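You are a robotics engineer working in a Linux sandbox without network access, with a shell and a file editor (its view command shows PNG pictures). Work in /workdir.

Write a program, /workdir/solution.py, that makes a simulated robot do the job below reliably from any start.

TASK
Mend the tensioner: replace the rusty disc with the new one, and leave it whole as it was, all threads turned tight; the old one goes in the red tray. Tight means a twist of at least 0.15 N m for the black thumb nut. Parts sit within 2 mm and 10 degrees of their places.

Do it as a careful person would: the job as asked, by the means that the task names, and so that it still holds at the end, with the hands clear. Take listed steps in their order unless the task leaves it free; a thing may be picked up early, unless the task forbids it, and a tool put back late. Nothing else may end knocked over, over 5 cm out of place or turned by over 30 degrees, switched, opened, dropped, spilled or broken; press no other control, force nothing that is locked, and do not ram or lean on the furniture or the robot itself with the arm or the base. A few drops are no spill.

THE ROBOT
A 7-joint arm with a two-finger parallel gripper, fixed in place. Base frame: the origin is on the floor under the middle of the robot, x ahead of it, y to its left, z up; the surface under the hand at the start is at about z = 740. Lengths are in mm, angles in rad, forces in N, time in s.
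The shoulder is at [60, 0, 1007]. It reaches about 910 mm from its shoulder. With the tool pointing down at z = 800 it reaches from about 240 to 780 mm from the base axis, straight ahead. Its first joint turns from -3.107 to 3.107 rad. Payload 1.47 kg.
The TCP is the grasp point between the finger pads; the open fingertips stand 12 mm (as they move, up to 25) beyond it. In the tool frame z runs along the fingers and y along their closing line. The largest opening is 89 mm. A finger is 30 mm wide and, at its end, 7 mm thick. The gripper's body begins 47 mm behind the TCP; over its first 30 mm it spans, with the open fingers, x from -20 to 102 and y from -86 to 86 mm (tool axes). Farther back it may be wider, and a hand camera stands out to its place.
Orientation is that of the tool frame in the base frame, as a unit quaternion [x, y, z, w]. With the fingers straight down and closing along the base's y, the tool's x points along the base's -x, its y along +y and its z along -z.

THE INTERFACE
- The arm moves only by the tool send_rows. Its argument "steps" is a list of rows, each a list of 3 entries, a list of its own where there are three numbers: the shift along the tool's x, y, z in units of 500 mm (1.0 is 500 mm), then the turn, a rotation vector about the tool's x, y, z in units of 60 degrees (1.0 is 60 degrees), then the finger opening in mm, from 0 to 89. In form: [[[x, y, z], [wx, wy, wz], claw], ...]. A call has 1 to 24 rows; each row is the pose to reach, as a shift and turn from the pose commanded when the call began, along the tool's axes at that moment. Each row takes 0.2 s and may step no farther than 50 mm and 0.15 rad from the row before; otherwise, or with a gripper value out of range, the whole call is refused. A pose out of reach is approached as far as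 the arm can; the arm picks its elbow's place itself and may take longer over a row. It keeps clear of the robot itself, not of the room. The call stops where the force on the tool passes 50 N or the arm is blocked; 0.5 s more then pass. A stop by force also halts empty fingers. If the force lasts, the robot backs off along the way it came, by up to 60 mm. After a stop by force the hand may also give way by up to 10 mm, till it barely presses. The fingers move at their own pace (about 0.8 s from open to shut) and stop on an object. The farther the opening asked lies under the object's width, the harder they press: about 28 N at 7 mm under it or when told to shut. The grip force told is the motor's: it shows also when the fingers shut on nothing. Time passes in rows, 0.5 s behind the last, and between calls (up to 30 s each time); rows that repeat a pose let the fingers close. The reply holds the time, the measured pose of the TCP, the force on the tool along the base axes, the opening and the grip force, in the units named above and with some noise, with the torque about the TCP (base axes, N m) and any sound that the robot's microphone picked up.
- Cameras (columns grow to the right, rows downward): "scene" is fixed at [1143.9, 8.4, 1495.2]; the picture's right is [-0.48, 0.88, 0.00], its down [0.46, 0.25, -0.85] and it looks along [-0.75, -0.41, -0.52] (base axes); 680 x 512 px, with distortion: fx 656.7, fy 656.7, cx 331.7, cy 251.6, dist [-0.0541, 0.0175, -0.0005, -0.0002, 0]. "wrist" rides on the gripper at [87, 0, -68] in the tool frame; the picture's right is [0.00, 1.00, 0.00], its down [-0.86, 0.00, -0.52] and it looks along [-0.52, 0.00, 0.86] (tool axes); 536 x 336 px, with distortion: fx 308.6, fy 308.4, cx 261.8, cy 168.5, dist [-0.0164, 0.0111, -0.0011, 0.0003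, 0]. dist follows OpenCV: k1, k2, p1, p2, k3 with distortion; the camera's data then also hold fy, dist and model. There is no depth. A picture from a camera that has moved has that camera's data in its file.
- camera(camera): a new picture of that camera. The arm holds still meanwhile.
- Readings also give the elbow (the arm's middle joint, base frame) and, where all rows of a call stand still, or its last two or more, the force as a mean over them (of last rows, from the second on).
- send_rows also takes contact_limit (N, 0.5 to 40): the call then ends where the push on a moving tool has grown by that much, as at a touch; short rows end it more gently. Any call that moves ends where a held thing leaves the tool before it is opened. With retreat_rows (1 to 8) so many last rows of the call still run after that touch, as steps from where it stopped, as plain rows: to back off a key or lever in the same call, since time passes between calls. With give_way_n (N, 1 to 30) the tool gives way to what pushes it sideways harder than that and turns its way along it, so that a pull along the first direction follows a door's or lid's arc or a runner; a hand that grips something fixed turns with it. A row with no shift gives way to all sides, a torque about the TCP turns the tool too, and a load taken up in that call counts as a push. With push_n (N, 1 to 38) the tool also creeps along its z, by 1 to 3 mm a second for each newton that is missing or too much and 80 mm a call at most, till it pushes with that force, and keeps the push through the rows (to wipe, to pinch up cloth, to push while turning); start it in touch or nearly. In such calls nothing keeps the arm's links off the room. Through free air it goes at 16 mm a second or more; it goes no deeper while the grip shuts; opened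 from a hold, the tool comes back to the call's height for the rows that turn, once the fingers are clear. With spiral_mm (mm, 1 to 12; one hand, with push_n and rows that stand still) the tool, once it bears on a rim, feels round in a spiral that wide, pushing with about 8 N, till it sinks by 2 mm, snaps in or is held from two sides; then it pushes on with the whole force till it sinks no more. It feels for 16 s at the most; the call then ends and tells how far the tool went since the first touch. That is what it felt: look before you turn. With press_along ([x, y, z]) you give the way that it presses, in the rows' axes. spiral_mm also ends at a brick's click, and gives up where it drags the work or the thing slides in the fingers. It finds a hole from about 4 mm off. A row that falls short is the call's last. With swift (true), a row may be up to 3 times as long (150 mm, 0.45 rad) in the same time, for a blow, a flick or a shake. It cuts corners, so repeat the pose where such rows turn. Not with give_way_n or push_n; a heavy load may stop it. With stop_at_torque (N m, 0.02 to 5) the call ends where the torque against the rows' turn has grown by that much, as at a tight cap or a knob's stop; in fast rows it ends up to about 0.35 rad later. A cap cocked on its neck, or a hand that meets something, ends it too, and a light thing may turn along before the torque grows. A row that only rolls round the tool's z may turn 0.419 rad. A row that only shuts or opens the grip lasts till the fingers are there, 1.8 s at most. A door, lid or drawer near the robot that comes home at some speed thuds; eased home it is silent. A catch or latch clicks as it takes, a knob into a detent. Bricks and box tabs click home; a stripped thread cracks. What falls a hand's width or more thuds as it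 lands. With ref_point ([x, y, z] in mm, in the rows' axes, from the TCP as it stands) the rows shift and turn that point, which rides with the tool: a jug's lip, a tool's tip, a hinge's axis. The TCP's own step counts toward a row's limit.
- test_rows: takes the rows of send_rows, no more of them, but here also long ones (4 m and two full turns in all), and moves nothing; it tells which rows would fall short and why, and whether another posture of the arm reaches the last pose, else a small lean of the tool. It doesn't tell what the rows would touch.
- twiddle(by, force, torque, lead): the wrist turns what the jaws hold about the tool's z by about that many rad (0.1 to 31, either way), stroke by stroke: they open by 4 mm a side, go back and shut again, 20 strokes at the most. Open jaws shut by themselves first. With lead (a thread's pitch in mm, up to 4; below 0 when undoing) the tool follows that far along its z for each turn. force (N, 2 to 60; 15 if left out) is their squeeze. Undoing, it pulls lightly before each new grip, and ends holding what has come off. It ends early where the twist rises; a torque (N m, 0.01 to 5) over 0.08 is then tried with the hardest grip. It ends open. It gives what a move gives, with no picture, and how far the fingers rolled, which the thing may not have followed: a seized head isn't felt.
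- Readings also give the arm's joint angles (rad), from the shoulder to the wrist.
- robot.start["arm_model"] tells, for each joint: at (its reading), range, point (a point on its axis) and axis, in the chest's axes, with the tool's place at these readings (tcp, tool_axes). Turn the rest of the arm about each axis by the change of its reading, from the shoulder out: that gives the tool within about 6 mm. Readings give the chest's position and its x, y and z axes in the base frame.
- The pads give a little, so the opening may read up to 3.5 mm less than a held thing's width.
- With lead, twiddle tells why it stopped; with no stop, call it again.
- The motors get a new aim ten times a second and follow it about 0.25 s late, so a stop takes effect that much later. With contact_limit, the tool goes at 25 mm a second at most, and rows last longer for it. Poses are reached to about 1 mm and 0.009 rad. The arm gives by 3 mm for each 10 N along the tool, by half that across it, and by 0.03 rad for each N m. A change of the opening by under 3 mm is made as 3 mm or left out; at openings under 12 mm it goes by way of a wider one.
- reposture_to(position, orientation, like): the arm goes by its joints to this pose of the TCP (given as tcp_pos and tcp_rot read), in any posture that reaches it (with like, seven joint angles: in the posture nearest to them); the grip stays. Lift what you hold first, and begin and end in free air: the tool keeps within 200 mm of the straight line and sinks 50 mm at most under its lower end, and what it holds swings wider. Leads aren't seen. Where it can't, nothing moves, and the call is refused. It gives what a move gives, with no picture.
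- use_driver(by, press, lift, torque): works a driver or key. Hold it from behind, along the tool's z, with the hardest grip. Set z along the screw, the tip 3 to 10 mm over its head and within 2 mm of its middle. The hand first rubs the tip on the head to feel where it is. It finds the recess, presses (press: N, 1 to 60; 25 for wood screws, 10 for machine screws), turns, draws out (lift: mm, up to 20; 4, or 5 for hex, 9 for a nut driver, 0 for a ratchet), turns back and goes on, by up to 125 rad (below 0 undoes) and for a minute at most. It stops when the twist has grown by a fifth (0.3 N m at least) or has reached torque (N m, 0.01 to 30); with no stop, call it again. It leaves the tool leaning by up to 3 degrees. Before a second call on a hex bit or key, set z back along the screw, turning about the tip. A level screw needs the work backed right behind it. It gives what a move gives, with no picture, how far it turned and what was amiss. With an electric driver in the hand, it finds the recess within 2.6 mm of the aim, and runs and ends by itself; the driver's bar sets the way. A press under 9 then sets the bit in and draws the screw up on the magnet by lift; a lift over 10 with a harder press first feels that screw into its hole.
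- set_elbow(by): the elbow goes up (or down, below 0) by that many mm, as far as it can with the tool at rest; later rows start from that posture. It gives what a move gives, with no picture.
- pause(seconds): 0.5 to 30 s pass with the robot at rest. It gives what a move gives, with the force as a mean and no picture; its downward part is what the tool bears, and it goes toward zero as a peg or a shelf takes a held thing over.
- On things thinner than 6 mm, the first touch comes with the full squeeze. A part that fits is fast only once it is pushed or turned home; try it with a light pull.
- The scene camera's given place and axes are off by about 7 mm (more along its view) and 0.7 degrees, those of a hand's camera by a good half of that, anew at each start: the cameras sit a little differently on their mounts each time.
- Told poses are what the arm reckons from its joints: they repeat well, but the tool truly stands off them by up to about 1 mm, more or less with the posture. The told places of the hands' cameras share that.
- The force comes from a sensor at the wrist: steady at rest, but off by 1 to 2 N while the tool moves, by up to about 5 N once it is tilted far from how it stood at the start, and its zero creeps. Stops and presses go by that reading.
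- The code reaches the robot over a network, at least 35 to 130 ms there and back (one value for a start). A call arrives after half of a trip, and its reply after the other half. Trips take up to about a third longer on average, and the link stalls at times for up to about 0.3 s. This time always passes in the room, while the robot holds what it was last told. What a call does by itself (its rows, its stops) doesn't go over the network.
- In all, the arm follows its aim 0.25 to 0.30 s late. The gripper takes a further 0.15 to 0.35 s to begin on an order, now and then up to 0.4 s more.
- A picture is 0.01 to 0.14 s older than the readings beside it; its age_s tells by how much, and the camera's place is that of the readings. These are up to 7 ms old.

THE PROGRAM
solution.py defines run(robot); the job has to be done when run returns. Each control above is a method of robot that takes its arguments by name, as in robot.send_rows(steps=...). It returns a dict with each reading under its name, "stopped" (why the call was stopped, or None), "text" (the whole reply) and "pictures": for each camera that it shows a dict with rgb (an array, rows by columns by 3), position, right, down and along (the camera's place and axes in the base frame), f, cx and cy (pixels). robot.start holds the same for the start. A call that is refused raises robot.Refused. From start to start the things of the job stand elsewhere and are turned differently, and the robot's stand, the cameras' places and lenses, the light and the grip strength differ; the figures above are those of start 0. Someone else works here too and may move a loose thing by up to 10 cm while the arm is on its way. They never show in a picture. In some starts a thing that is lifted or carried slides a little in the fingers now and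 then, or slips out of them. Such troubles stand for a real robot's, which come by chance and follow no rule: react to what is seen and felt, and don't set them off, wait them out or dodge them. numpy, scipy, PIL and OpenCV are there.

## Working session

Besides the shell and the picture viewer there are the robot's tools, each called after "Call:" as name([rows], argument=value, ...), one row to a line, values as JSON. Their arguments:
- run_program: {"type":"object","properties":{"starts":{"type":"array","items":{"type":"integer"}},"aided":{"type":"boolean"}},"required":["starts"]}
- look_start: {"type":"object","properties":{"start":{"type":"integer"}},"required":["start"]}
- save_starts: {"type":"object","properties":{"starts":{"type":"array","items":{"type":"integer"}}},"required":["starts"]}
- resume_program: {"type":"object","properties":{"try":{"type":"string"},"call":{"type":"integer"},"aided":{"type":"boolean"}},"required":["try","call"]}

Start 0 reads:
time_s: 0.0
tcp_pos: [443.0, -219.3, 1069.5]
tcp_rot: [0.001, 1.0, -0.001, 0.0]
ft_force: [0.0, 0.0, 0.0]
ft_torque: [0.0, 0.0, 0.0]
gripper_width: 88.8
finger_force: 0.0
joint angles: [-0.648, -0.131, 0.119, 1.89, 0.014, 1.382, 2.611]
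elbow: [73.8, -2.8, 1304.1]
chest position: [-0.0, -0.1, 1007.0]
chest axes: [[1.0, 0.0, 0.0], [0.0, 1.0, 0.0], [0.0, 0.0, 1.0]]
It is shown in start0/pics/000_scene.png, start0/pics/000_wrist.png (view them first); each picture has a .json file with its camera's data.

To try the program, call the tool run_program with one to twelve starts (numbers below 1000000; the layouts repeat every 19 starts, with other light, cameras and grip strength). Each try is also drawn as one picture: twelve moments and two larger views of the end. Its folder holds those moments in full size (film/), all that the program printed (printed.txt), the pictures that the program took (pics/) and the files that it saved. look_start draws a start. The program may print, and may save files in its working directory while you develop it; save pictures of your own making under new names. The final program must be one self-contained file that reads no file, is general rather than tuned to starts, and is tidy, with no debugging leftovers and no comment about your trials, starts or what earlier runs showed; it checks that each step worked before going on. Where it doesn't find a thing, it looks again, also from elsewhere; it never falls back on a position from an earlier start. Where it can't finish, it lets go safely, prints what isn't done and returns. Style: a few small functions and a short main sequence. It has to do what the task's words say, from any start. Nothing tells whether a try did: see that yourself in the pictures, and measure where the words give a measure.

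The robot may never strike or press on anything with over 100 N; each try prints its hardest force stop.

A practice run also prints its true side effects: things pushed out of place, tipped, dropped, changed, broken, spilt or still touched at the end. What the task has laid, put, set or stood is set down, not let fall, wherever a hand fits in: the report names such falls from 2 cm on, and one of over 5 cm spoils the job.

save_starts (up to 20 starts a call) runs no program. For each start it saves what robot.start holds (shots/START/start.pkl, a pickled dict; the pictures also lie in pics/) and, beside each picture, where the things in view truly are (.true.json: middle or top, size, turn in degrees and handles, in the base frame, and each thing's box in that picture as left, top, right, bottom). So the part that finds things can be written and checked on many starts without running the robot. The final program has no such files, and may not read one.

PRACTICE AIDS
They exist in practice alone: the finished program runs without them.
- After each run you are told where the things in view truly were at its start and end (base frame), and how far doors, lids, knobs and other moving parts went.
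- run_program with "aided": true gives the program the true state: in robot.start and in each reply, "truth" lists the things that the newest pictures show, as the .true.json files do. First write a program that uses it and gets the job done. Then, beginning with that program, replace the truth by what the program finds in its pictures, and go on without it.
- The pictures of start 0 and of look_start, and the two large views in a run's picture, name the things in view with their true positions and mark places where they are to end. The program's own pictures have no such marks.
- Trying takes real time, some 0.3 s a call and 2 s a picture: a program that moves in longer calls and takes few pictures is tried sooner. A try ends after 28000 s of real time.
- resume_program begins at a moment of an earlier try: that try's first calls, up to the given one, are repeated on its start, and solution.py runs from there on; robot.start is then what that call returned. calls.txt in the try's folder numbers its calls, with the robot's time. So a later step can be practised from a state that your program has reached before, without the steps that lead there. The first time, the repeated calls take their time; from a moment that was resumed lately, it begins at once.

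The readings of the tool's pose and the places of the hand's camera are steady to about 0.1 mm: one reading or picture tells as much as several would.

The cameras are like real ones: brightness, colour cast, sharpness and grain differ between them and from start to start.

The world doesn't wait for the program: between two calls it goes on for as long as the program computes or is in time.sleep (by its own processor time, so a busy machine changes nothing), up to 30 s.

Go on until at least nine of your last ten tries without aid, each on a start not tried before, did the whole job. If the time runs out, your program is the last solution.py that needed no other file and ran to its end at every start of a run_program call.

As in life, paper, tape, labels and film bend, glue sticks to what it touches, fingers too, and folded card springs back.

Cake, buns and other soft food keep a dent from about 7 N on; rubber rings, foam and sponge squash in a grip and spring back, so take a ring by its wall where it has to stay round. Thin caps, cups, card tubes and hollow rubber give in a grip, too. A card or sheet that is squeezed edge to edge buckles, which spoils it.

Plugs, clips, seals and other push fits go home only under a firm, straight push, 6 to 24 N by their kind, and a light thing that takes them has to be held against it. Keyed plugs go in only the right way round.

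```bash
cd /workdir; ls -laR . | head -50; cat start0/pics/*.json; nproc; python3 -V; pip list 2>/dev/null
```

```text
.:
total 16
drwxr-xr-x  4 agent agent 4096 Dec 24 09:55 .
drwxr-xr-x 22 root  root  4096 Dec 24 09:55 ..
drwxr-xr-x  2 agent agent 4096 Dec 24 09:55 pics
drwxr-xr-x  3 agent agent 4096 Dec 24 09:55 start0

./pics:
total 8
drwxr-xr-x 2 agent agent 4096 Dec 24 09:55 .
drwxr-xr-x 4 agent agent 4096 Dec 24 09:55 ..

./start0:
total 12
drwxr-xr-x 3 agent agent 4096 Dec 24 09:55 .
drwxr-xr-x 4 agent agent 4096 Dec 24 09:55 ..
drwxr-xr-x 2 agent agent 4096 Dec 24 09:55 pics

./start0/pics:
total 752
drwxr-xr-x 2 agent agent   4096 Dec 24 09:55 .
drwxr-xr-x 3 agent agent   4096 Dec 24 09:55 ..
-rw-r--r-- 1 agent agent    273 Jan  1  1970 000_scene.json
-rw-r--r-- 1 agent agent 495272 Jan  1  1970 000_scene.png
-rw-r--r-- 1 agent agent    270 Jan  1  1970 000_wrist.json
-rw-r--r-- 1 agent agent 254137 Jan  1  1970 000_wrist.png
{"position": [1143.9, 8.4, 1495.2], "right": [-0.482, 0.8762, 0.0], "down": [0.4572, 0.2515, -0.853], "along": [-0.7474, -0.4111, -0.5218], "f": 656.7, "cx": 331.7, "cy": 251.6, "fy": 656.7, "dist": [-0.0541, 0.0175, -0.0005, -0.0002, 0], "model": "radial", "age_s": 0.035}{"position": [355.7, -219.0, 1137.9], "right": [0.0016, 1.0, 0.0011], "down": [0.8555, -0.0019, 0.5176], "along": [0.5176, 0.0, -0.8555], "f": 308.6, "cx": 261.8, "cy": 168.5, "fy": 308.4, "dist": [-0.0164, 0.0111, -0.0011, 0.0003, 0], "model": "radial", "age_s": 0.044}2
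Python 3.13.15
```

View /workdir/start0/pics/000_scene.png

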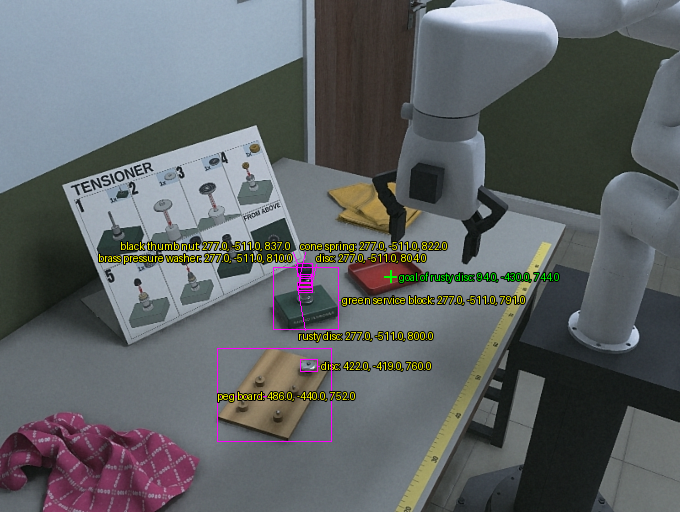

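View /workdir/start0/pics/000_wrist.png

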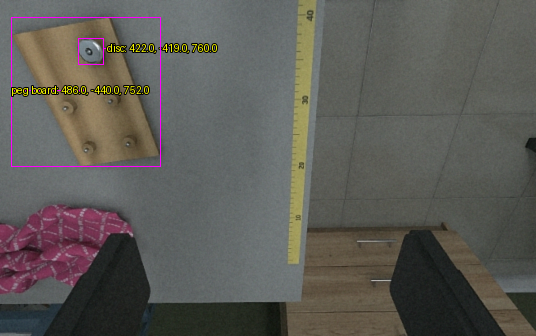

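Call:
save_starts(starts=[0,1,2,3,4,5,6,7,8,9,10,11,12,13,14,15,16,17,18])

```text
shots/0: start.pkl, pics/000_scene.true.json, pics/000_wrist.true.json
shots/1: start.pkl, pics/000_scene.true.json, pics/000_wrist.true.json
shots/2: start.pkl, pics/000_scene.true.json, pics/000_wrist.true.json
shots/3: start.pkl, pics/000_scene.true.json, pics/000_wrist.true.json
shots/4: start.pkl, pics/000_scene.true.json, pics/000_wrist.true.json
shots/5: start.pkl, pics/000_scene.true.json, pics/000_wrist.true.json
shots/6: start.pkl, pics/000_scene.true.json, pics/000_wrist.true.json
shots/7: start.pkl, pics/000_scene.true.json, pics/000_wrist.true.json
shots/8: start.pkl, pics/000_scene.true.json, pics/000_wrist.true.json
shots/9: start.pkl, pics/000_scene.true.json, pics/000_wrist.true.json
shots/10: start.pkl, pics/000_scene.true.json, pics/000_wrist.true.json
shots/11: start.pkl, pics/000_scene.true.json, pics/000_wrist.true.json
shots/12: start.pkl, pics/000_scene.true.json, pics/000_wrist.true.json
shots/13: start.pkl, pics/000_scene.true.json, pics/000_wrist.true.json
shots/14: start.pkl, pics/000_scene.true.json, pics/000_wrist.true.json
shots/15: start.pkl, pics/000_scene.true.json, pics/000_wrist.true.json
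shots/16: start.pkl, pics/000_scene.true.json, pics/000_wrist.true.json
shots/17: start.pkl, pics/000_scene.true.json, pics/000_wrist.true.json
shots/18: start.pkl, pics/000_scene.true.json, pics/000_wrist.true.json
```

```bash
cd /workdir; ls -R shots/0; cat shots/0/pics/*.true.json; python3 -c "
import pickle
d=pickle.load(open('shots/0/start.pkl','rb'))
for k,v in d.items():
    if k=='pictures':
        for c,p in v.items(): print(c,{a:(b if a!='rgb' else b.shape) for a,b in p.items()})
    else: print(k,v)
"; python3 -c "import cv2,scipy,numpy,PIL;print(cv2.__version__,scipy.__version__,numpy.__version__)"; python3 -c "import matplotlib"; python3 -c "import torch"; python3 -c "import sklearn"; which gcc g++; free -g
```

```text
shots/0:
pics
start.pkl

shots/0/pics:
000_scene.json
000_scene.png
000_scene.true.json
000_wrist.json
000_wrist.png
000_wrist.true.json
{"time_s": 0.0, "things": [{"name": "green service block", "centre": [277.0, -511.0, 791.0], "size": [100.0, 80.0, 102.0], "yaw": 143.0, "tilt": 0, "foot_top_z": [740.0, 842.0], "box": [273, 267, 338, 329]}, {"name": "disc", "centre": [422.0, -419.0, 760.0], "size": [28.0, 28.0, 4.0], "yaw": 8.0, "tilt": 0, "foot_top_z": [758.0, 762.0], "box": [300, 359, 317, 371]}, {"name": "disc", "centre": [277.0, -511.0, 804.0], "size": [28.0, 28.0, 4.0], "yaw": 143.0, "tilt": 180, "foot_top_z": [802.0, 806.0], "box": [297, 282, 312, 290]}, {"name": "brass pressure washer", "centre": [277.0, -511.0, 810.0], "size": [22.0, 22.0, 8.0], "yaw": 143.0, "tilt": 0, "foot_top_z": [806.0, 814.0], "box": [299, 278, 311, 287]}, {"name": "cone spring", "centre": [277.0, -511.0, 822.0], "size": [19.0, 19.0, 16.0], "yaw": 143.0, "tilt": 0, "foot_top_z": [814.0, 830.0], "box": [300, 274, 311, 283]}, {"name": "black thumb nut", "centre":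 [277.0, -511.0, 837.0], "size": [26.0, 26.0, 14.0], "yaw": 143.0, "tilt": 0, "foot_top_z": [830.0, 844.0], "box": [297, 263, 312, 276]}, {"name": "rusty disc", "centre": [277.0, -511.0, 800.0], "size": [28.0, 28.0, 4.0], "yaw": 143.0, "tilt": 0, "foot_top_z": [798.0, 802.0], "box": [298, 286, 312, 292]}, {"name": "red tray", "top": [94.0, -430.0, 744.0], "size": [116.0, 86.0], "yaw": 146.0}, {"name": "peg board", "centre": [486.0, -440.0, 752.0], "size": [180.0, 120.0, 25.0], "yaw": -172.0, "tilt": 0, "foot_top_z": [740.0, 765.0], "box": [217, 348, 331, 441]}]}{"time_s": 0.0, "things": [{"name": "green service block", "centre": [277.0, -511.0, 791.0], "size": [100.0, 80.0, 102.0], "yaw": 143.0, "tilt": 0, "foot_top_z": [740.0, 842.0]}, {"name": "disc", "centre": [422.0, -419.0, 760.0], "size": [28.0, 28.0, 4.0], "yaw": 8.0, "tilt": 0, "foot_top_z": [758.0, 762.0], "box": [78, 38, 103, 64]}, {"name": "disc", "centre": [277.0, -511.0, 804.0], "size": [28.0, 28.0, 4.0], "yaw": 143.0, "tilt": 180, "foot_top_z": [802.0, 806.0]}, {"name": "brass pressure washer", "centre": [277.0, -511.0, 810.0], "size": [22.0, 22.0, 8.0], "yaw": 143.0, "tilt": 0, "foot_top_z": [806.0, 814.0]}, {"name": "cone spring", "centre": [277.0, -511.0, 822.0], "size": [19.0, 19.0, 16.0], "yaw": 143.0, "tilt": 0, "foot_top_z": [814.0, 830.0]}, {"name": "black thumb nut", "centre": [277.0, -511.0, 837.0], "size": [26.0, 26.0, 14.0], "yaw": 143.0, "tilt": 0, "foot_top_z": [830.0, 844.0]}, {"name": "rusty disc", "centre": [277.0, -511.0, 800.0], "size": [28.0, 28.0, 4.0], "yaw": 143.0, "tilt": 0, "foot_top_z": [798.0, 802.0]}, {"name": "red tray", "top": [94.0, -430.0, 744.0], "size": [116.0, 86.0], "yaw": 146.0}, {"name": "peg board", "centre": [486.0, -440.0, 752.0], "size": [180.0, 120.0, 25.0], "yaw":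 -172.0, "tilt": 0, "foot_top_z": [740.0, 765.0], "box": [11, 17, 160, 166]}]}stopped None
text time_s: 0.0
tcp_pos: [443.0, -219.3, 1069.5]
tcp_rot: [0.001, 1.0, -0.001, 0.0]
ft_force: [0.0, 0.0, 0.0]
ft_torque: [0.0, 0.0, 0.0]
gripper_width: 88.8
finger_force: 0.0
joint angles: [-0.648, -0.131, 0.119, 1.89, 0.014, 1.382, 2.611]
elbow: [73.8, -2.8, 1304.1]
chest position: [-0.0, -0.1, 1007.0]
chest axes: [[1.0, 0.0, 0.0], [0.0, 1.0, 0.0], [0.0, 0.0, 1.0]]
time_s 0.0
tcp_pos [443.0, -219.3, 1069.5]
tcp_rot [0.001, 1.0, -0.001, 0.0]
ft_force [0.0, 0.0, 0.0]
ft_torque [0.0, 0.0, 0.0]
gripper_width 88.8
finger_force 0.0
joint angles [-0.648, -0.131, 0.119, 1.89, 0.014, 1.382, 2.611]
elbow [73.8, -2.8, 1304.1]
chest position [-0.0, -0.1, 1007.0]
chest axes [[1.0, 0.0, 0.0], [0.0, 1.0, 0.0], [0.0, 0.0, 1.0]]
scene {'position': array([1143.9,    8.4, 1495.2]), 'right': array([-0.482 ,  0.8762,  0.    ]), 'down': array([ 0.4572,  0.2515, -0.853 ]), 'along': array([-0.7474, -0.4111, -0.5218]), 'f': 656.7, 'cx': 331.7, 'cy': 251.6, 'fy': 656.7, 'dist': array([-0.0541,  0.0175, -0.0005, -0.0002,  0.    ]), 'model': 'radial', 'age_s': 0.035, 'rgb': (512, 680, 3)}
wrist {'position': array([ 355.7, -219. , 1137.9]), 'right': array([0.0016, 1.    , 0.0011]), 'down': array([ 0.8555, -0.0019,  0.5176]), 'along': array([ 0.5176,  0.    , -0.8555]), 'f': 308.6, 'cx': 261.8, 'cy': 168.5, 'fy': 308.4, 'dist': array([-0.0164,  0.0111, -0.0011,  0.0003,  0.    ]), 'model': 'radial', 'age_s': 0.044, 'rgb': (336, 536, 3)}
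arm_model {'at': [-0.64664, -0.13125, 0.11816, 1.88967, 0.01484, 1.3816, 2.61049], 'range': [[-3.05433, 3.05433], [-2.02458, 2.05949], [-3.05433, 3.05433], [-0.05236, 3.15905], [-3.05433, 3.05433], [-1.65806, 3.10669], [-3.05433, 3.05433]], 'point': [[60.0, 0.0, 0.0], [60.0, 0.0, 0.0], [29.4, 23.1, 290.5], [74.4, -3.1, 297.3], [377.3, -180.2, 309.2], [377.3, -180.2, 309.2], [442.8, -218.9, 212.3]], 'axis': [[0.0, 0.0, 1.0], [0.6026, 0.7981, 0.0], [-0.1044, 0.0789, 0.9914], [0.5051, 0.8629, -0.0154], [0.8463, -0.4987, -0.1874], [0.5076, 0.8616, -0.0009], [0.0002, -0.0011, -1.0]], 'slides': [False, False, False, False, False, False, False], 'tcp': [442.9, -219.1, 62.5], 'tool_axes': [[-1.0, 0.0012, -0.0002], [0.0012, 1.0, -0.0011], [0.0002, -0.0011, -1.0]]}
4.12.0 1.16.1 2.3.5
               total        used        free      shared  buff/cache   available
Mem:               3           0           3           0           0           3
Swap:              0           0           0Traceback (most recent call last):
  File "<string>", line 1, in <module>
    import matplotlib
ModuleNotFoundError: No module named 'matplotlib'
Traceback (most recent call last):
  File "<string>", line 1, in <module>
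    import torch
ModuleNotFoundError: No module named 'torch'
Traceback (most recent call last):
  File "<string>", line 1, in <module>
    import sklearn
ModuleNotFoundError: No module named 'sklearn'
which: no gcc in (/usr/local/sbin:/usr/local/bin:/usr/sbin:/usr/bin:/sbin:/bin)
which: no g++ in (/usr/local/sbin:/usr/local/bin:/usr/sbin:/usr/bin:/sbin:/bin)
```

```bash
cd /workdir; python3 -c "
import cv2,numpy as np,json,pickle
for s in range(19):
    t=json.load(open(f'shots/{s}/pics/000_scene.true.json'))
    d=pickle.load(open(f'shots/{s}/start.pkl','rb'))
    print(s,d['tcp_pos'],d['tcp_rot'],d['pictures']['scene']['position'],d['pictures']['scene']['rgb'].shape,d['pictures']['wrist']['rgb'].shape,d['pictures']['wrist']['f'],d['chest position'])
    for x in t['things']: print('    ',x['name'],x.get('centre',x.get('top')),x['size'],x['yaw'],x.get('tilt'),x.get('foot_top_z'))
" | head -120
python3 -c "
import cv2,numpy as np
im=cv2.imread('/workdir/shots/0/pics/000_scene.png')
cv2.imwrite('/workdir/pics/a.png',cv2.resize(im[110:450,50:430],None,fx=3.5,fy=3.5,interpolation=cv2.INTER_CUBIC))
"
```

```text
0 [443.0, -219.3, 1069.5] [0.001, 1.0, -0.001, 0.0] [1143.9    8.4 1495.2] (512, 680, 3) (336, 536, 3) 308.6 [-0.0, -0.1, 1007.0]
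     green service block [277.0, -511.0, 791.0] [100.0, 80.0, 102.0] 143.0 0 [740.0, 842.0]
     disc [422.0, -419.0, 760.0] [28.0, 28.0, 4.0] 8.0 0 [758.0, 762.0]
     disc [277.0, -511.0, 804.0] [28.0, 28.0, 4.0] 143.0 180 [802.0, 806.0]
     brass pressure washer [277.0, -511.0, 810.0] [22.0, 22.0, 8.0] 143.0 0 [806.0, 814.0]
     cone spring [277.0, -511.0, 822.0] [19.0, 19.0, 16.0] 143.0 0 [814.0, 830.0]
     black thumb nut [277.0, -511.0, 837.0] [26.0, 26.0, 14.0] 143.0 0 [830.0, 844.0]
     rusty disc [277.0, -511.0, 800.0] [28.0, 28.0, 4.0] 143.0 0 [798.0, 802.0]
     red tray [94.0, -430.0, 744.0] [116.0, 86.0] 146.0 None None
     peg board [486.0, -440.0, 752.0] [180.0, 120.0, 25.0] -172.0 0 [740.0, 765.0]
1 [420.1, 329.8, 1029.1] [0.0, 1.0, 0.0, 0.0] [  -2.3 -589.6 1491.1] (512, 680, 3) (336, 536, 3) 308.6 [-0.0, 0.1, 1007.1]
     green service block [473.0, 326.0, 791.0] [100.0, 80.0, 102.0] -64.0 0 [740.0, 842.0]
     disc [599.0, 466.0, 760.0] [28.0, 28.0, 4.0] 87.0 0 [758.0, 762.0]
     disc [473.0, 326.0, 804.0] [28.0, 28.0, 4.0] -64.0 180 [802.0, 806.0]
     brass pressure washer [473.0, 326.0, 810.0] [22.0, 22.0, 8.0] -64.0 0 [806.0, 814.0]
     cone spring [473.0, 326.0, 822.0] [19.0, 19.0, 16.0] -64.0 0 [814.0, 830.0]
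     black thumb nut [473.0, 326.0, 837.0] [26.0, 26.0, 14.0] -64.0 0 [830.0, 844.0]
     rusty disc [473.0, 326.0, 800.0] [28.0, 28.0, 4.0] -64.0 0 [798.0, 802.0]
     red tray [574.0, 166.0, 744.0] [116.0, 86.0] -115.0 None None
     red tray [574.0, 166.0, 751.0] [130.0, 100.0, 22.0] -115.0 0 [740.0, 762.0]
     peg board [631.0, 524.0, 752.0] [180.0, 120.0, 25.0] -93.0 0 [740.0, 765.0]
2 [168.3, 424.4, 1061.8] [0.0, 1.0, 0.0, 0.0] [ 116.   -74.8 1577. ] (512, 680, 3) (336, 536, 3) 308.6 [-0.0, 0.0, 1007.2]
     green service block [476.0, 396.0, 791.0] [100.0, 80.0, 102.0] -139.0 0 [740.0, 842.0]
     disc [551.0, 517.0, 760.0] [28.0, 28.0, 4.0] 102.0 0 [758.0, 762.0]
     disc [476.0, 396.0, 804.0] [28.0, 28.0, 4.0] -139.0 180 [802.0, 806.0]
     brass pressure washer [476.0, 396.0, 810.0] [22.0, 22.0, 8.0] -139.0 0 [806.0, 814.0]
     cone spring [476.0, 396.0, 822.0] [19.0, 19.0, 16.0] -139.0 0 [814.0, 830.0]
     black thumb nut [476.0, 396.0, 837.0] [26.0, 26.0, 14.0] -139.0 0 [830.0, 844.0]
     rusty disc [476.0, 396.0, 800.0] [28.0, 28.0, 4.0] -139.0 0 [798.0, 802.0]
     red tray [541.0, 176.0, 744.0] [116.0, 86.0] -53.0 None None
3 [429.8, 210.7, 1019.6] [-0.001, 1.0, 0.0, 0.0] [ 229.9  737.8 1318. ] (512, 680, 3) (336, 536, 3) 308.6 [0.0, -0.3, 1007.1]
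     green service block [655.0, 317.0, 791.0] [100.0, 80.0, 102.0] -103.0 0 [740.0, 842.0]
     disc [677.0, 439.0, 760.0] [28.0, 28.0, 4.0] 94.0 0 [758.0, 762.0]
     disc [655.0, 317.0, 804.0] [28.0, 28.0, 4.0] -103.0 180 [802.0, 806.0]
     brass pressure washer [655.0, 317.0, 810.0] [22.0, 22.0, 8.0] -103.0 0 [806.0, 814.0]
     cone spring [655.0, 317.0, 822.0] [19.0, 19.0, 16.0] -103.0 0 [814.0, 830.0]
     black thumb nut [655.0, 317.0, 837.0] [26.0, 26.0, 14.0] -103.0 0 [830.0, 844.0]
     rusty disc [655.0, 317.0, 800.0] [28.0, 28.0, 4.0] -103.0 0 [798.0, 802.0]
     red tray [648.0, 98.0, 744.0] [116.0, 86.0] -95.0 None None
     red tray [648.0, 98.0, 751.0] [130.0, 100.0, 22.0] -95.0 0 [740.0, 762.0]
4 [3.0, -515.4, 998.7] [0.0, 1.0, 0.0, 0.0] [ 821.  -276.  1437.3] (512, 680, 3) (336, 536, 3) 308.6 [-0.2, -0.2, 1007.0]
     green service block [221.0, -504.0, 791.0] [100.0, 80.0, 102.0] -174.0 0 [740.0, 842.0]
     disc [388.0, -473.0, 760.0] [28.0, 28.0, 4.0] 0.0 0 [758.0, 762.0]
     disc [221.0, -504.0, 804.0] [28.0, 28.0, 4.0] -174.0 180 [802.0, 806.0]
     brass pressure washer [221.0, -504.0, 810.0] [22.0, 22.0, 8.0] -174.0 0 [806.0, 814.0]
     cone spring [221.0, -504.0, 822.0] [19.0, 19.0, 16.0] -174.0 0 [814.0, 830.0]
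     black thumb nut [221.0, -504.0, 837.0] [26.0, 26.0, 14.0] -174.0 0 [830.0, 844.0]
     rusty disc [221.0, -504.0, 800.0] [28.0, 28.0, 4.0] -174.0 0 [798.0, 802.0]
     red tray [66.0, -425.0, 744.0] [116.0, 86.0] 162.0 None None
     red tray [66.0, -425.0, 751.0] [130.0, 100.0, 22.0] 162.0 0 [740.0, 762.0]Traceback (most recent call last):
  File "<string>", line 7, in <module>
    for x in t['things']: print('    ',x['name'],x.get('centre',x.get('top')),x['size'],x['yaw'],x.get('tilt'),x.get('foot_top_z'))
                                                                              ~^^^^^^^^
KeyError: 'size'
```

View /workdir/pics/a.png

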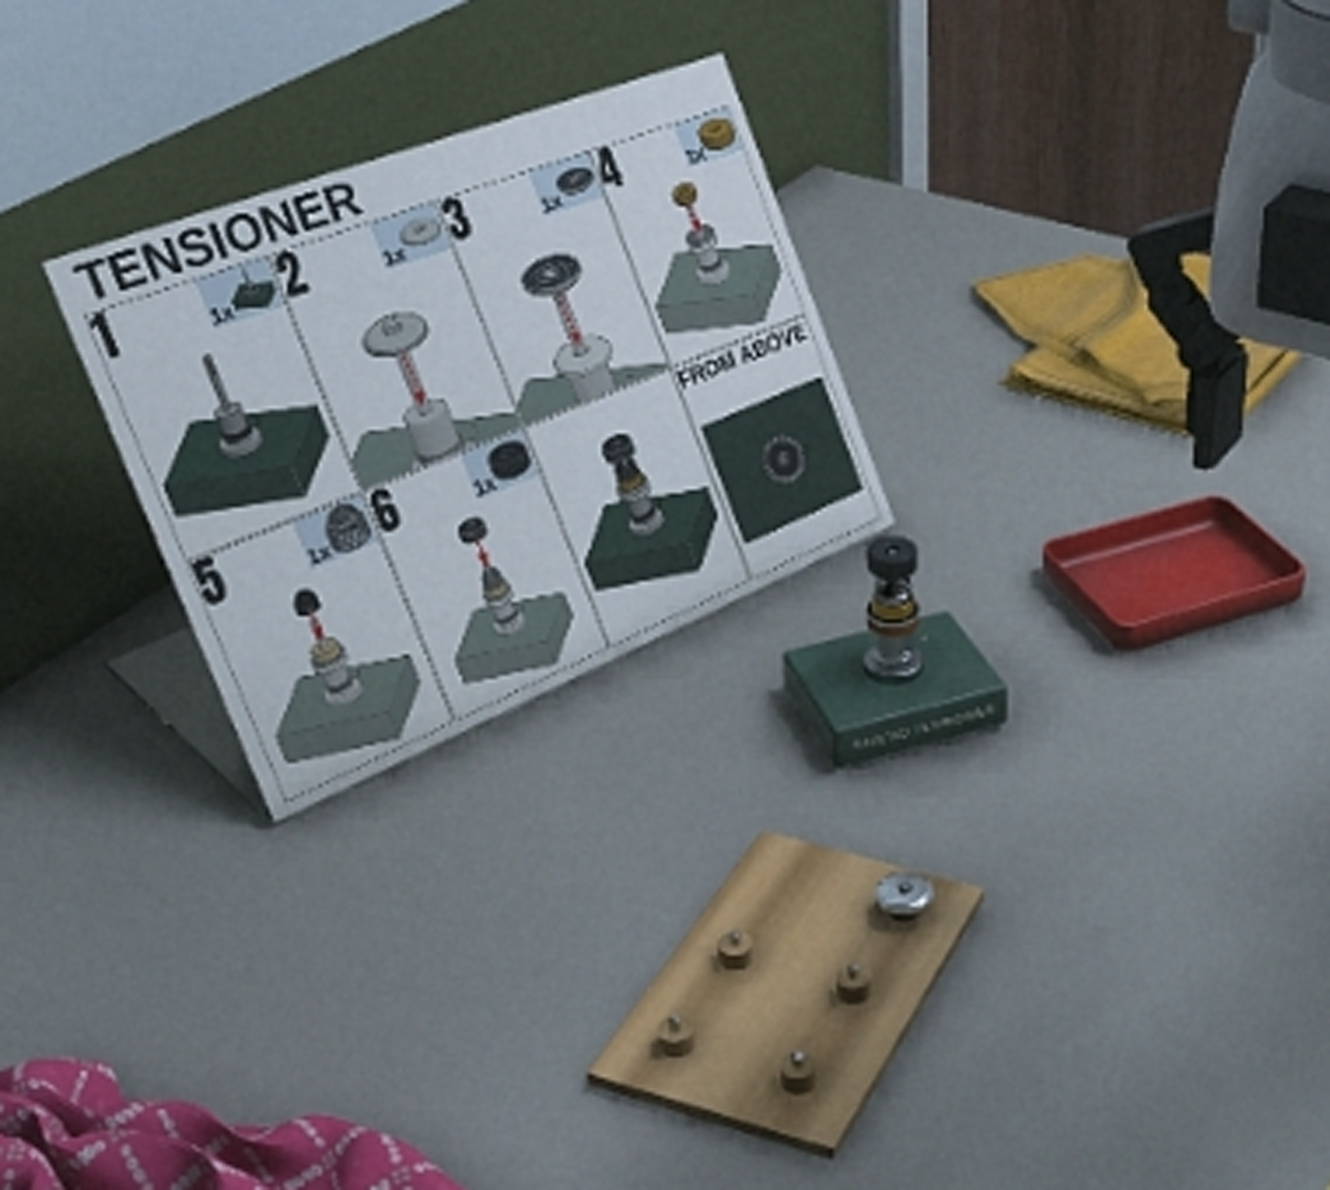

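```bash
cd /workdir; python3 -c "
import cv2,numpy as np,json,pickle
for s in range(19):
    t=json.load(open(f'shots/{s}/pics/000_scene.true.json'))
    t2=json.load(open(f'shots/{s}/pics/000_wrist.true.json'))
    d=pickle.load(open(f'shots/{s}/start.pkl','rb'))
    print(s,d['tcp_pos'],d['tcp_rot'],d['pictures']['scene']['position'],d['pictures']['scene']['f'],d['pictures']['wrist']['f'],d['joint angles'])
    seen=set()
    for x in t['things']+t2['things']:
        if x['name'] in ('brass pressure washer','cone spring','black thumb nut'): continue
        if x['name']=='disc' and x.get('centre',[0,0,0])[2]>790: continue
        key=(x['name'],str(x.get('centre',x.get('top'))))
        if key in seen: continue
        seen.add(key)
        print('    ',x['name'],x.get('centre',x.get('top')),x.get('size'),x.get('yaw'),x.get('tilt'), x if 'size' not in x else '')
ims=[cv2.imread(f'shots/{s}/pics/000_scene.png') for s in range(19)]
ims.append(ims[0]*0)
for k in range(4):
    sub=ims[k*6:k*6+6]
    while len(sub)<6: sub.append(ims[0]*0)
    cv2.imwrite(f'pics/m{k}.png',np.vstack([np.hstack(sub[:3]),np.hstack(sub[3:])]))
"
```

```text
0 [443.0, -219.3, 1069.5] [0.001, 1.0, -0.001, 0.0] [1143.9    8.4 1495.2] 656.7 308.6 [-0.648, -0.131, 0.119, 1.89, 0.014, 1.382, 2.611]
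     green service block [277.0, -511.0, 791.0] [100.0, 80.0, 102.0] 143.0 0 
     disc [422.0, -419.0, 760.0] [28.0, 28.0, 4.0] 8.0 0 
     rusty disc [277.0, -511.0, 800.0] [28.0, 28.0, 4.0] 143.0 0 
     red tray [94.0, -430.0, 744.0] [116.0, 86.0] 146.0 None 
     peg board [486.0, -440.0, 752.0] [180.0, 120.0, 25.0] -172.0 0 
1 [420.1, 329.8, 1029.1] [0.0, 1.0, 0.0, 0.0] [  -2.3 -589.6 1491.1] 656.7 308.6 [0.71, 0.031, 0.031, 1.826, 0.0, 1.285, -2.4]
     green service block [473.0, 326.0, 791.0] [100.0, 80.0, 102.0] -64.0 0 
     disc [599.0, 466.0, 760.0] [28.0, 28.0, 4.0] 87.0 0 
     rusty disc [473.0, 326.0, 800.0] [28.0, 28.0, 4.0] -64.0 0 
     red tray [574.0, 166.0, 744.0] [116.0, 86.0] -115.0 None 
     red tray [574.0, 166.0, 751.0] [130.0, 100.0, 22.0] -115.0 0 
     peg board [631.0, 524.0, 752.0] [180.0, 120.0, 25.0] -93.0 0 
2 [168.3, 424.4, 1061.8] [0.0, 1.0, 0.0, 0.0] [ 116.   -74.8 1577. ] 656.7 308.6 [1.297, -0.141, 0.021, 1.923, 0.003, 1.36, -1.824]
     green service block [476.0, 396.0, 791.0] [100.0, 80.0, 102.0] -139.0 0 
     disc [551.0, 517.0, 760.0] [28.0, 28.0, 4.0] 102.0 0 
     rusty disc [476.0, 396.0, 800.0] [28.0, 28.0, 4.0] -139.0 0 
     red tray [541.0, 176.0, 744.0] [116.0, 86.0] -53.0 None 
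3 [429.8, 210.7, 1019.6] [-0.001, 1.0, 0.0, 0.0] [ 229.9  737.8 1318. ] 656.7 308.6 [0.867, -0.187, -0.323, 2.079, -0.063, 1.241, -2.573]
     green service block [655.0, 317.0, 791.0] [100.0, 80.0, 102.0] -103.0 0 
     disc [677.0, 439.0, 760.0] [28.0, 28.0, 4.0] 94.0 0 
     rusty disc [655.0, 317.0, 800.0] [28.0, 28.0, 4.0] -103.0 0 
     red tray [648.0, 98.0, 744.0] [116.0, 86.0] -95.0 None 
     red tray [648.0, 98.0, 751.0] [130.0, 100.0, 22.0] -95.0 0 
4 [3.0, -515.4, 998.7] [0.0, 1.0, 0.0, 0.0] [ 821.  -276.  1437.3] 655.8 308.6 [-1.658, 0.143, -0.024, 1.775, 0.003, 1.223, 1.457]
     green service block [221.0, -504.0, 791.0] [100.0, 80.0, 102.0] -174.0 0 
     disc [388.0, -473.0, 760.0] [28.0, 28.0, 4.0] 0.0 0 
     rusty disc [221.0, -504.0, 800.0] [28.0, 28.0, 4.0] -174.0 0 
     red tray [66.0, -425.0, 744.0] [116.0, 86.0] 162.0 None 
     red tray [66.0, -425.0, 751.0] [130.0, 100.0, 22.0] 162.0 0 
     yellow t-shirt [-244.0, -572.0, 748.0] None None None {'name': 'yellow t-shirt', 'centre': [-244.0, -572.0, 748.0], 'corners': [[-123.0, -472.0, 742.0], [-342.0, -475.0, 750.0], [-328.0, -674.0, 746.0], [-123.0, -638.0, 742.0]], 'top_z': 766.0, 'own_corners': [[-123.0, -638.0, 742.0], [-125.0, -631.0, 756.0], [-225.0, -709.0, 749.0], [-235.0, -718.0, 750.0]], 'lies_open': 0.32, 'neck': [-147.0, -476.0, 763.0], 'box': [273, 115, 406, 193]}
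     tensioner leaflet [281.0, -739.0, 873.0] [420.0, 193.0, 265.0] 170.0 0 
5 [407.7, 218.8, 1023.2] [0.0, 1.0, -0.001, -0.001] [ -15. -290. 1348.] 656.7 308.6 [0.948, -0.241, -0.347, 2.115, -0.086, 1.255, -2.506]
     green service block [502.0, 175.0, 791.0] [100.0, 80.0, 102.0] -66.0 0 
     disc [472.0, 316.0, 760.0] [28.0, 28.0, 4.0] 89.0 0 
     rusty disc [502.0, 175.0, 800.0] [28.0, 28.0, 4.0] -66.0 0 
     red tray [524.0, -9.0, 744.0] [116.0, 86.0] -98.0 None 
     peg board [503.0, 375.0, 752.0] [180.0, 120.0, 25.0] -91.0 0 
     red tray [524.0, -9.0, 751.0] [130.0, 100.0, 22.0] -98.0 0 
     tensioner leaflet [775.0, 228.0, 873.0] [420.0, 193.0, 265.0] -108.0 0 
6 [476.1, 50.8, 1025.5] [-0.001, 1.0, 0.0, 0.0] [ 193.7  812.7 1302.6] 646.2 308.6 [1.566, -0.658, -1.126, 2.046, -0.59, 1.443, -2.52]
     green service block [556.0, 282.0, 791.0] [100.0, 80.0, 102.0] -138.0 0 
     disc [463.0, 423.0, 760.0] [28.0, 28.0, 4.0] 101.0 0 
     rusty disc [556.0, 282.0, 800.0] [28.0, 28.0, 4.0] -138.0 0 
     red tray [521.0, 124.0, 744.0] [116.0, 86.0] -71.0 None 
     red tray [521.0, 124.0, 751.0] [130.0, 100.0, 22.0] -71.0 0 
     yellow t-shirt [622.0, -194.0, 748.0] None None None {'name': 'yellow t-shirt', 'centre': [622.0, -194.0, 748.0], 'corners': [[522.0, -73.0, 742.0], [525.0, -291.0, 750.0], [724.0, -278.0, 746.0], [688.0, -73.0, 742.0]], 'top_z': 766.0, 'own_corners': [[688.0, -73.0, 742.0], [681.0, -74.0, 756.0], [759.0, -174.0, 749.0], [768.0, -185.0, 750.0]], 'lies_open': 0.32, 'neck': [526.0, -97.0, 763.0], 'box': [293, 149, 430, 223]}
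     tensioner leaflet [795.0, 254.0, 873.0] [420.0, 193.0, 265.0] -84.0 0 
7 [368.2, -13.4, 1078.6] [0.0, 1.0, 0.0, 0.0] [ 272.3 -479.7 1344.3] 656.7 308.6 [1.293, -1.019, -0.75, 2.185, -0.635, 1.78, -2.456]
     green service block [623.0, 146.0, 791.0] [100.0, 80.0, 102.0] -104.0 0 
     disc [531.0, 345.0, 760.0] [28.0, 28.0, 4.0] 69.0 0 
     rusty disc [623.0, 146.0, 800.0] [28.0, 28.0, 4.0] -104.0 0 
     red tray [551.0, -34.0, 744.0] [116.0, 86.0] -69.0 None 
     red tray [551.0, -34.0, 751.0] [130.0, 100.0, 22.0] -69.0 0 
8 [513.6, -23.2, 1054.5] [0.001, 1.0, -0.001, 0.0] [ 318.7 -437.9 1386. ] 656.7 308.6 [1.56, -0.585, -1.262, 1.852, -0.559, 1.501, -2.74]
     green service block [488.0, 252.0, 791.0] [100.0, 80.0, 102.0] -121.0 0 
     disc [580.0, 421.0, 760.0] [28.0, 28.0, 4.0] 99.0 0 
     rusty disc [488.0, 252.0, 800.0] [28.0, 28.0, 4.0] -121.0 0 
     red tray [616.0, 63.0, 744.0] [116.0, 86.0] -74.0 None 
     red tray [616.0, 63.0, 751.0] [130.0, 100.0, 22.0] -74.0 0 
     yellow t-shirt [722.0, -194.0, 748.0] None None None {'name': 'yellow t-shirt', 'centre': [722.0, -194.0, 748.0], 'corners': [[622.0, -73.0, 742.0], [625.0, -291.0, 750.0], [824.0, -278.0, 746.0], [788.0, -73.0, 742.0]], 'top_z': 766.0, 'own_corners': [[788.0, -73.0, 742.0], [781.0, -74.0, 756.0], [859.0, -174.0, 749.0], [868.0, -185.0, 750.0]], 'lies_open': 0.32, 'neck': [626.0, -96.0, 763.0], 'box': [497, 431, 683, 518]}
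9 [460.5, 124.6, 1009.9] [0.0, 1.0, 0.0, 0.001] [ 497.9 -305.  1418. ] 594.2 308.6 [1.67, -0.572, -1.124, 2.094, -0.525, 1.351, -2.398]
     green service block [514.0, 371.0, 791.0] [100.0, 80.0, 102.0] -89.0 0 
     disc [614.0, 476.0, 760.0] [28.0, 28.0, 4.0] 95.0 0 
     rusty disc [514.0, 371.0, 800.0] [28.0, 28.0, 4.0] -89.0 0 
     red tray [614.0, 124.0, 744.0] [116.0, 86.0] -66.0 None 
     red tray [614.0, 124.0, 751.0] [130.0, 100.0, 22.0] -66.0 0 
10 [434.5, -159.0, 1039.6] [0.0, 1.0, 0.0, 0.0] [  74.5 -326.9 1378.1] 656.7 308.6 [-1.848, -0.73, 1.07, 2.044, 0.625, 1.518, 2.192]
     green service block [639.0, 301.0, 791.0] [100.0, 80.0, 102.0] -84.0 0 
     disc [661.0, 426.0, 760.0] [28.0, 28.0, 4.0] 80.0 0 
     rusty disc [639.0, 301.0, 800.0] [28.0, 28.0, 4.0] -84.0 0 
     red tray [672.0, 98.0, 744.0] [116.0, 86.0] -67.0 None 
     yellow t-shirt [772.0, -194.0, 748.0] None None None {'name': 'yellow t-shirt', 'centre': [772.0, -194.0, 748.0], 'corners': [[672.0, -73.0, 742.0], [675.0, -291.0, 750.0], [874.0, -278.0, 746.0], [838.0, -73.0, 742.0]], 'top_z': 766.0, 'own_corners': [[838.0, -73.0, 742.0], [831.0, -74.0, 756.0], [909.0, -174.0, 749.0], [918.0, -185.0, 750.0]], 'lies_open': 0.32, 'neck': [676.0, -96.0, 763.0], 'box': [537, 359, 684, 503]}
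11 [462.1, 268.0, 1028.5] [0.0, 1.0, 0.0, 0.0] [-240.9  909.1 1470.5] 656.7 308.6 [0.539, 0.014, 0.049, 1.847, -0.002, 1.279, -2.552]
     green service block [475.0, 316.0, 791.0] [100.0, 80.0, 102.0] -123.0 0 
     disc [485.0, 441.0, 760.0] [28.0, 28.0, 4.0] 87.0 0 
     rusty disc [475.0, 316.0, 800.0] [28.0, 28.0, 4.0] -123.0 0 
     red tray [503.0, 62.0, 744.0] [116.0, 86.0] -99.0 None 
     red tray [503.0, 62.0, 751.0] [130.0, 100.0, 22.0] -99.0 0 
     tensioner leaflet [770.0, 292.0, 873.0] [420.0, 193.0, 265.0] -86.0 0 
     peg board [519.0, 499.0, 752.0] [180.0, 120.0, 25.0] -93.0 0 
12 [388.4, -9.7, 1050.2] [-0.001, 1.0, 0.001, 0.0] [ 232.5  573.4 1512.6] 656.7 308.6 [1.272, -0.962, -0.824, 2.227, -0.649, 1.662, -2.494]
     green service block [588.0, 226.0, 791.0] [100.0, 80.0, 102.0] -101.0 0 
     disc [517.0, 366.0, 760.0] [28.0, 28.0, 4.0] 111.0 0 
     rusty disc [588.0, 226.0, 800.0] [28.0, 28.0, 4.0] -101.0 0 
     red tray [500.0, 46.0, 744.0] [116.0, 86.0] -92.0 None 
     red tray [500.0, 46.0, 751.0] [130.0, 100.0, 22.0] -92.0 0 
     yellow t-shirt [622.0, -244.0, 748.0] None None None {'name': 'yellow t-shirt', 'centre': [622.0, -244.0, 748.0], 'corners': [[522.0, -123.0, 742.0], [525.0, -341.0, 750.0], [724.0, -328.0, 746.0], [688.0, -123.0, 742.0]], 'top_z': 766.0, 'own_corners': [[688.0, -123.0, 742.0], [681.0, -124.0, 756.0], [759.0, -224.0, 749.0], [768.0, -235.0, 750.0]], 'lies_open': 0.32, 'neck': [526.0, -147.0, 763.0], 'box': [313, 58, 460, 168]}
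13 [460.2, -271.0, 1003.8] [-0.001, 1.0, 0.0, 0.0] [ 151.8  928.5 1482. ] 656.7 308.6 [-0.494, 0.024, -0.101, 1.906, 0.002, 1.213, 2.543]
     green service block [651.0, 191.0, 791.0] [100.0, 80.0, 102.0] -64.0 0 
     disc [626.0, 324.0, 760.0] [28.0, 28.0, 4.0] 100.0 0 
     rusty disc [651.0, 191.0, 800.0] [28.0, 28.0, 4.0] -64.0 0 
     red tray [581.0, 10.0, 744.0] [116.0, 86.0] -112.0 None 
     yellow t-shirt [722.0, -294.0, 748.0] None None None {'name': 'yellow t-shirt', 'centre': [722.0, -294.0, 748.0], 'corners': [[622.0, -173.0, 742.0], [625.0, -392.0, 750.0], [824.0, -378.0, 746.0], [788.0, -173.0, 742.0]], 'top_z': 766.0, 'own_corners': [[788.0, -173.0, 742.0], [781.0, -175.0, 756.0], [859.0, -275.0, 749.0], [868.0, -285.0, 750.0]], 'lies_open': 0.32, 'neck': [626.0, -197.0, 763.0], 'box': [300, 174, 412, 236]}
     red tray [581.0, 10.0, 751.0] [130.0, 100.0, 22.0] -112.0 0 
14 [372.4, 121.6, 1088.2] [0.0, 1.0, 0.001, 0.001] [  45.2  934.  1640.6] 656.7 308.6 [1.21, -0.621, -0.59, 2.136, -0.33, 1.543, -2.423]
     green service block [599.0, 339.0, 791.0] [100.0, 80.0, 102.0] -134.0 0 
     disc [570.0, 469.0, 760.0] [28.0, 28.0, 4.0] 101.0 0 
     rusty disc [599.0, 339.0, 800.0] [28.0, 28.0, 4.0] -134.0 0 
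     red tray [594.0, 112.0, 744.0] [116.0, 86.0] -92.0 None 
     red tray [594.0, 112.0, 751.0] [130.0, 100.0, 22.0] -92.0 0 
15 [405.5, 221.8, 1034.2] [0.0, 1.0, 0.0, -0.001] [ 547.4  663.4 1541. ] 632.7 308.6 [0.927, -0.243, -0.319, 2.087, -0.077, 1.288, -2.505]
     green service block [656.0, 196.0, 791.0] [100.0, 80.0, 102.0] -89.0 0 
     disc [614.0, 366.0, 760.0] [28.0, 28.0, 4.0] 81.0 0 
     rusty disc [656.0, 196.0, 800.0] [28.0, 28.0, 4.0] -89.0 0 
     red tray [690.0, 13.0, 744.0] [116.0, 86.0] -75.0 None 
     peg board [652.0, 421.0, 752.0] [180.0, 120.0, 25.0] -99.0 0 
16 [-87.9, -467.1, 1007.3] [-0.001, 1.0, 0.001, 0.0] [ 611.    78.  1777.2] 656.7 308.6 [-1.869, 0.045, -0.009, 1.873, 0.0, 1.225, 1.264]
     green service block [195.0, -468.0, 791.0] [100.0, 80.0, 102.0] 135.0 0 
     disc [388.0, -473.0, 760.0] [28.0, 28.0, 4.0] 0.0 0 
     rusty disc [195.0, -468.0, 800.0] [28.0, 28.0, 4.0] 135.0 0 
     red tray [28.0, -479.0, 744.0] [116.0, 86.0] -161.0 None 
     red tray [28.0, -479.0, 751.0] [130.0, 100.0, 22.0] -161.0 0 
     yellow t-shirt [-244.0, -572.0, 748.0] None None None {'name': 'yellow t-shirt', 'centre': [-244.0, -572.0, 748.0], 'corners': [[-123.0, -472.0, 742.0], [-342.0, -475.0, 750.0], [-328.0, -674.0, 746.0], [-123.0, -638.0, 742.0]], 'top_z': 766.0, 'own_corners': [[-123.0, -638.0, 742.0], [-125.0, -631.0, 756.0], [-225.0, -709.0, 749.0], [-235.0, -718.0, 750.0]], 'lies_open': 0.32, 'neck': [-147.0, -476.0, 763.0], 'box': [354, 123, 475, 215]}
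     tensioner leaflet [190.0, -713.0, 873.0] [420.0, 193.0, 265.0] -173.0 0 
17 [457.5, 178.4, 1047.7] [-0.001, 1.0, 0.0, 0.0] [  67.  1185.8 1588.2] 656.7 308.6 [1.726, -0.401, -1.103, 1.957, -0.363, 1.386, -2.416]
     green service block [412.0, 356.0, 791.0] [100.0, 80.0, 102.0] -86.0 0 
     disc [493.0, 478.0, 760.0] [28.0, 28.0, 4.0] 120.0 0 
     rusty disc [412.0, 356.0, 800.0] [28.0, 28.0, 4.0] -86.0 0 
     red tray [514.0, 111.0, 744.0] [116.0, 86.0] -112.0 None 
     red tray [514.0, 111.0, 751.0] [130.0, 100.0, 22.0] -112.0 0 
     tensioner leaflet [772.0, 365.0, 873.0] [420.0, 193.0, 265.0] -97.0 0 
18 [471.7, 203.6, 997.7] [0.0, 1.0, 0.0, 0.001] [  61.7 -375.4 1408.8] 656.7 308.6 [0.443, -0.054, 0.016, 2.012, 0.0, 1.18, -2.683]
     green service block [478.0, 151.0, 791.0] [100.0, 80.0, 102.0] -81.0 0 
     disc [568.0, 331.0, 760.0] [28.0, 28.0, 4.0] 90.0 0 
     rusty disc [478.0, 151.0, 800.0] [28.0, 28.0, 4.0] -81.0 0 
     red tray [532.0, -36.0, 744.0] [116.0, 86.0] -74.0 None 
     peg board [598.0, 391.0, 752.0] [180.0, 120.0, 25.0] -90.0 0 
     red tray [532.0, -36.0, 751.0] [130.0, 100.0, 22.0] -74.0 0 
     tensioner leaflet [838.0, 184.0, 873.0] [420.0, 193.0, 265.0] -103.0 0 
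```

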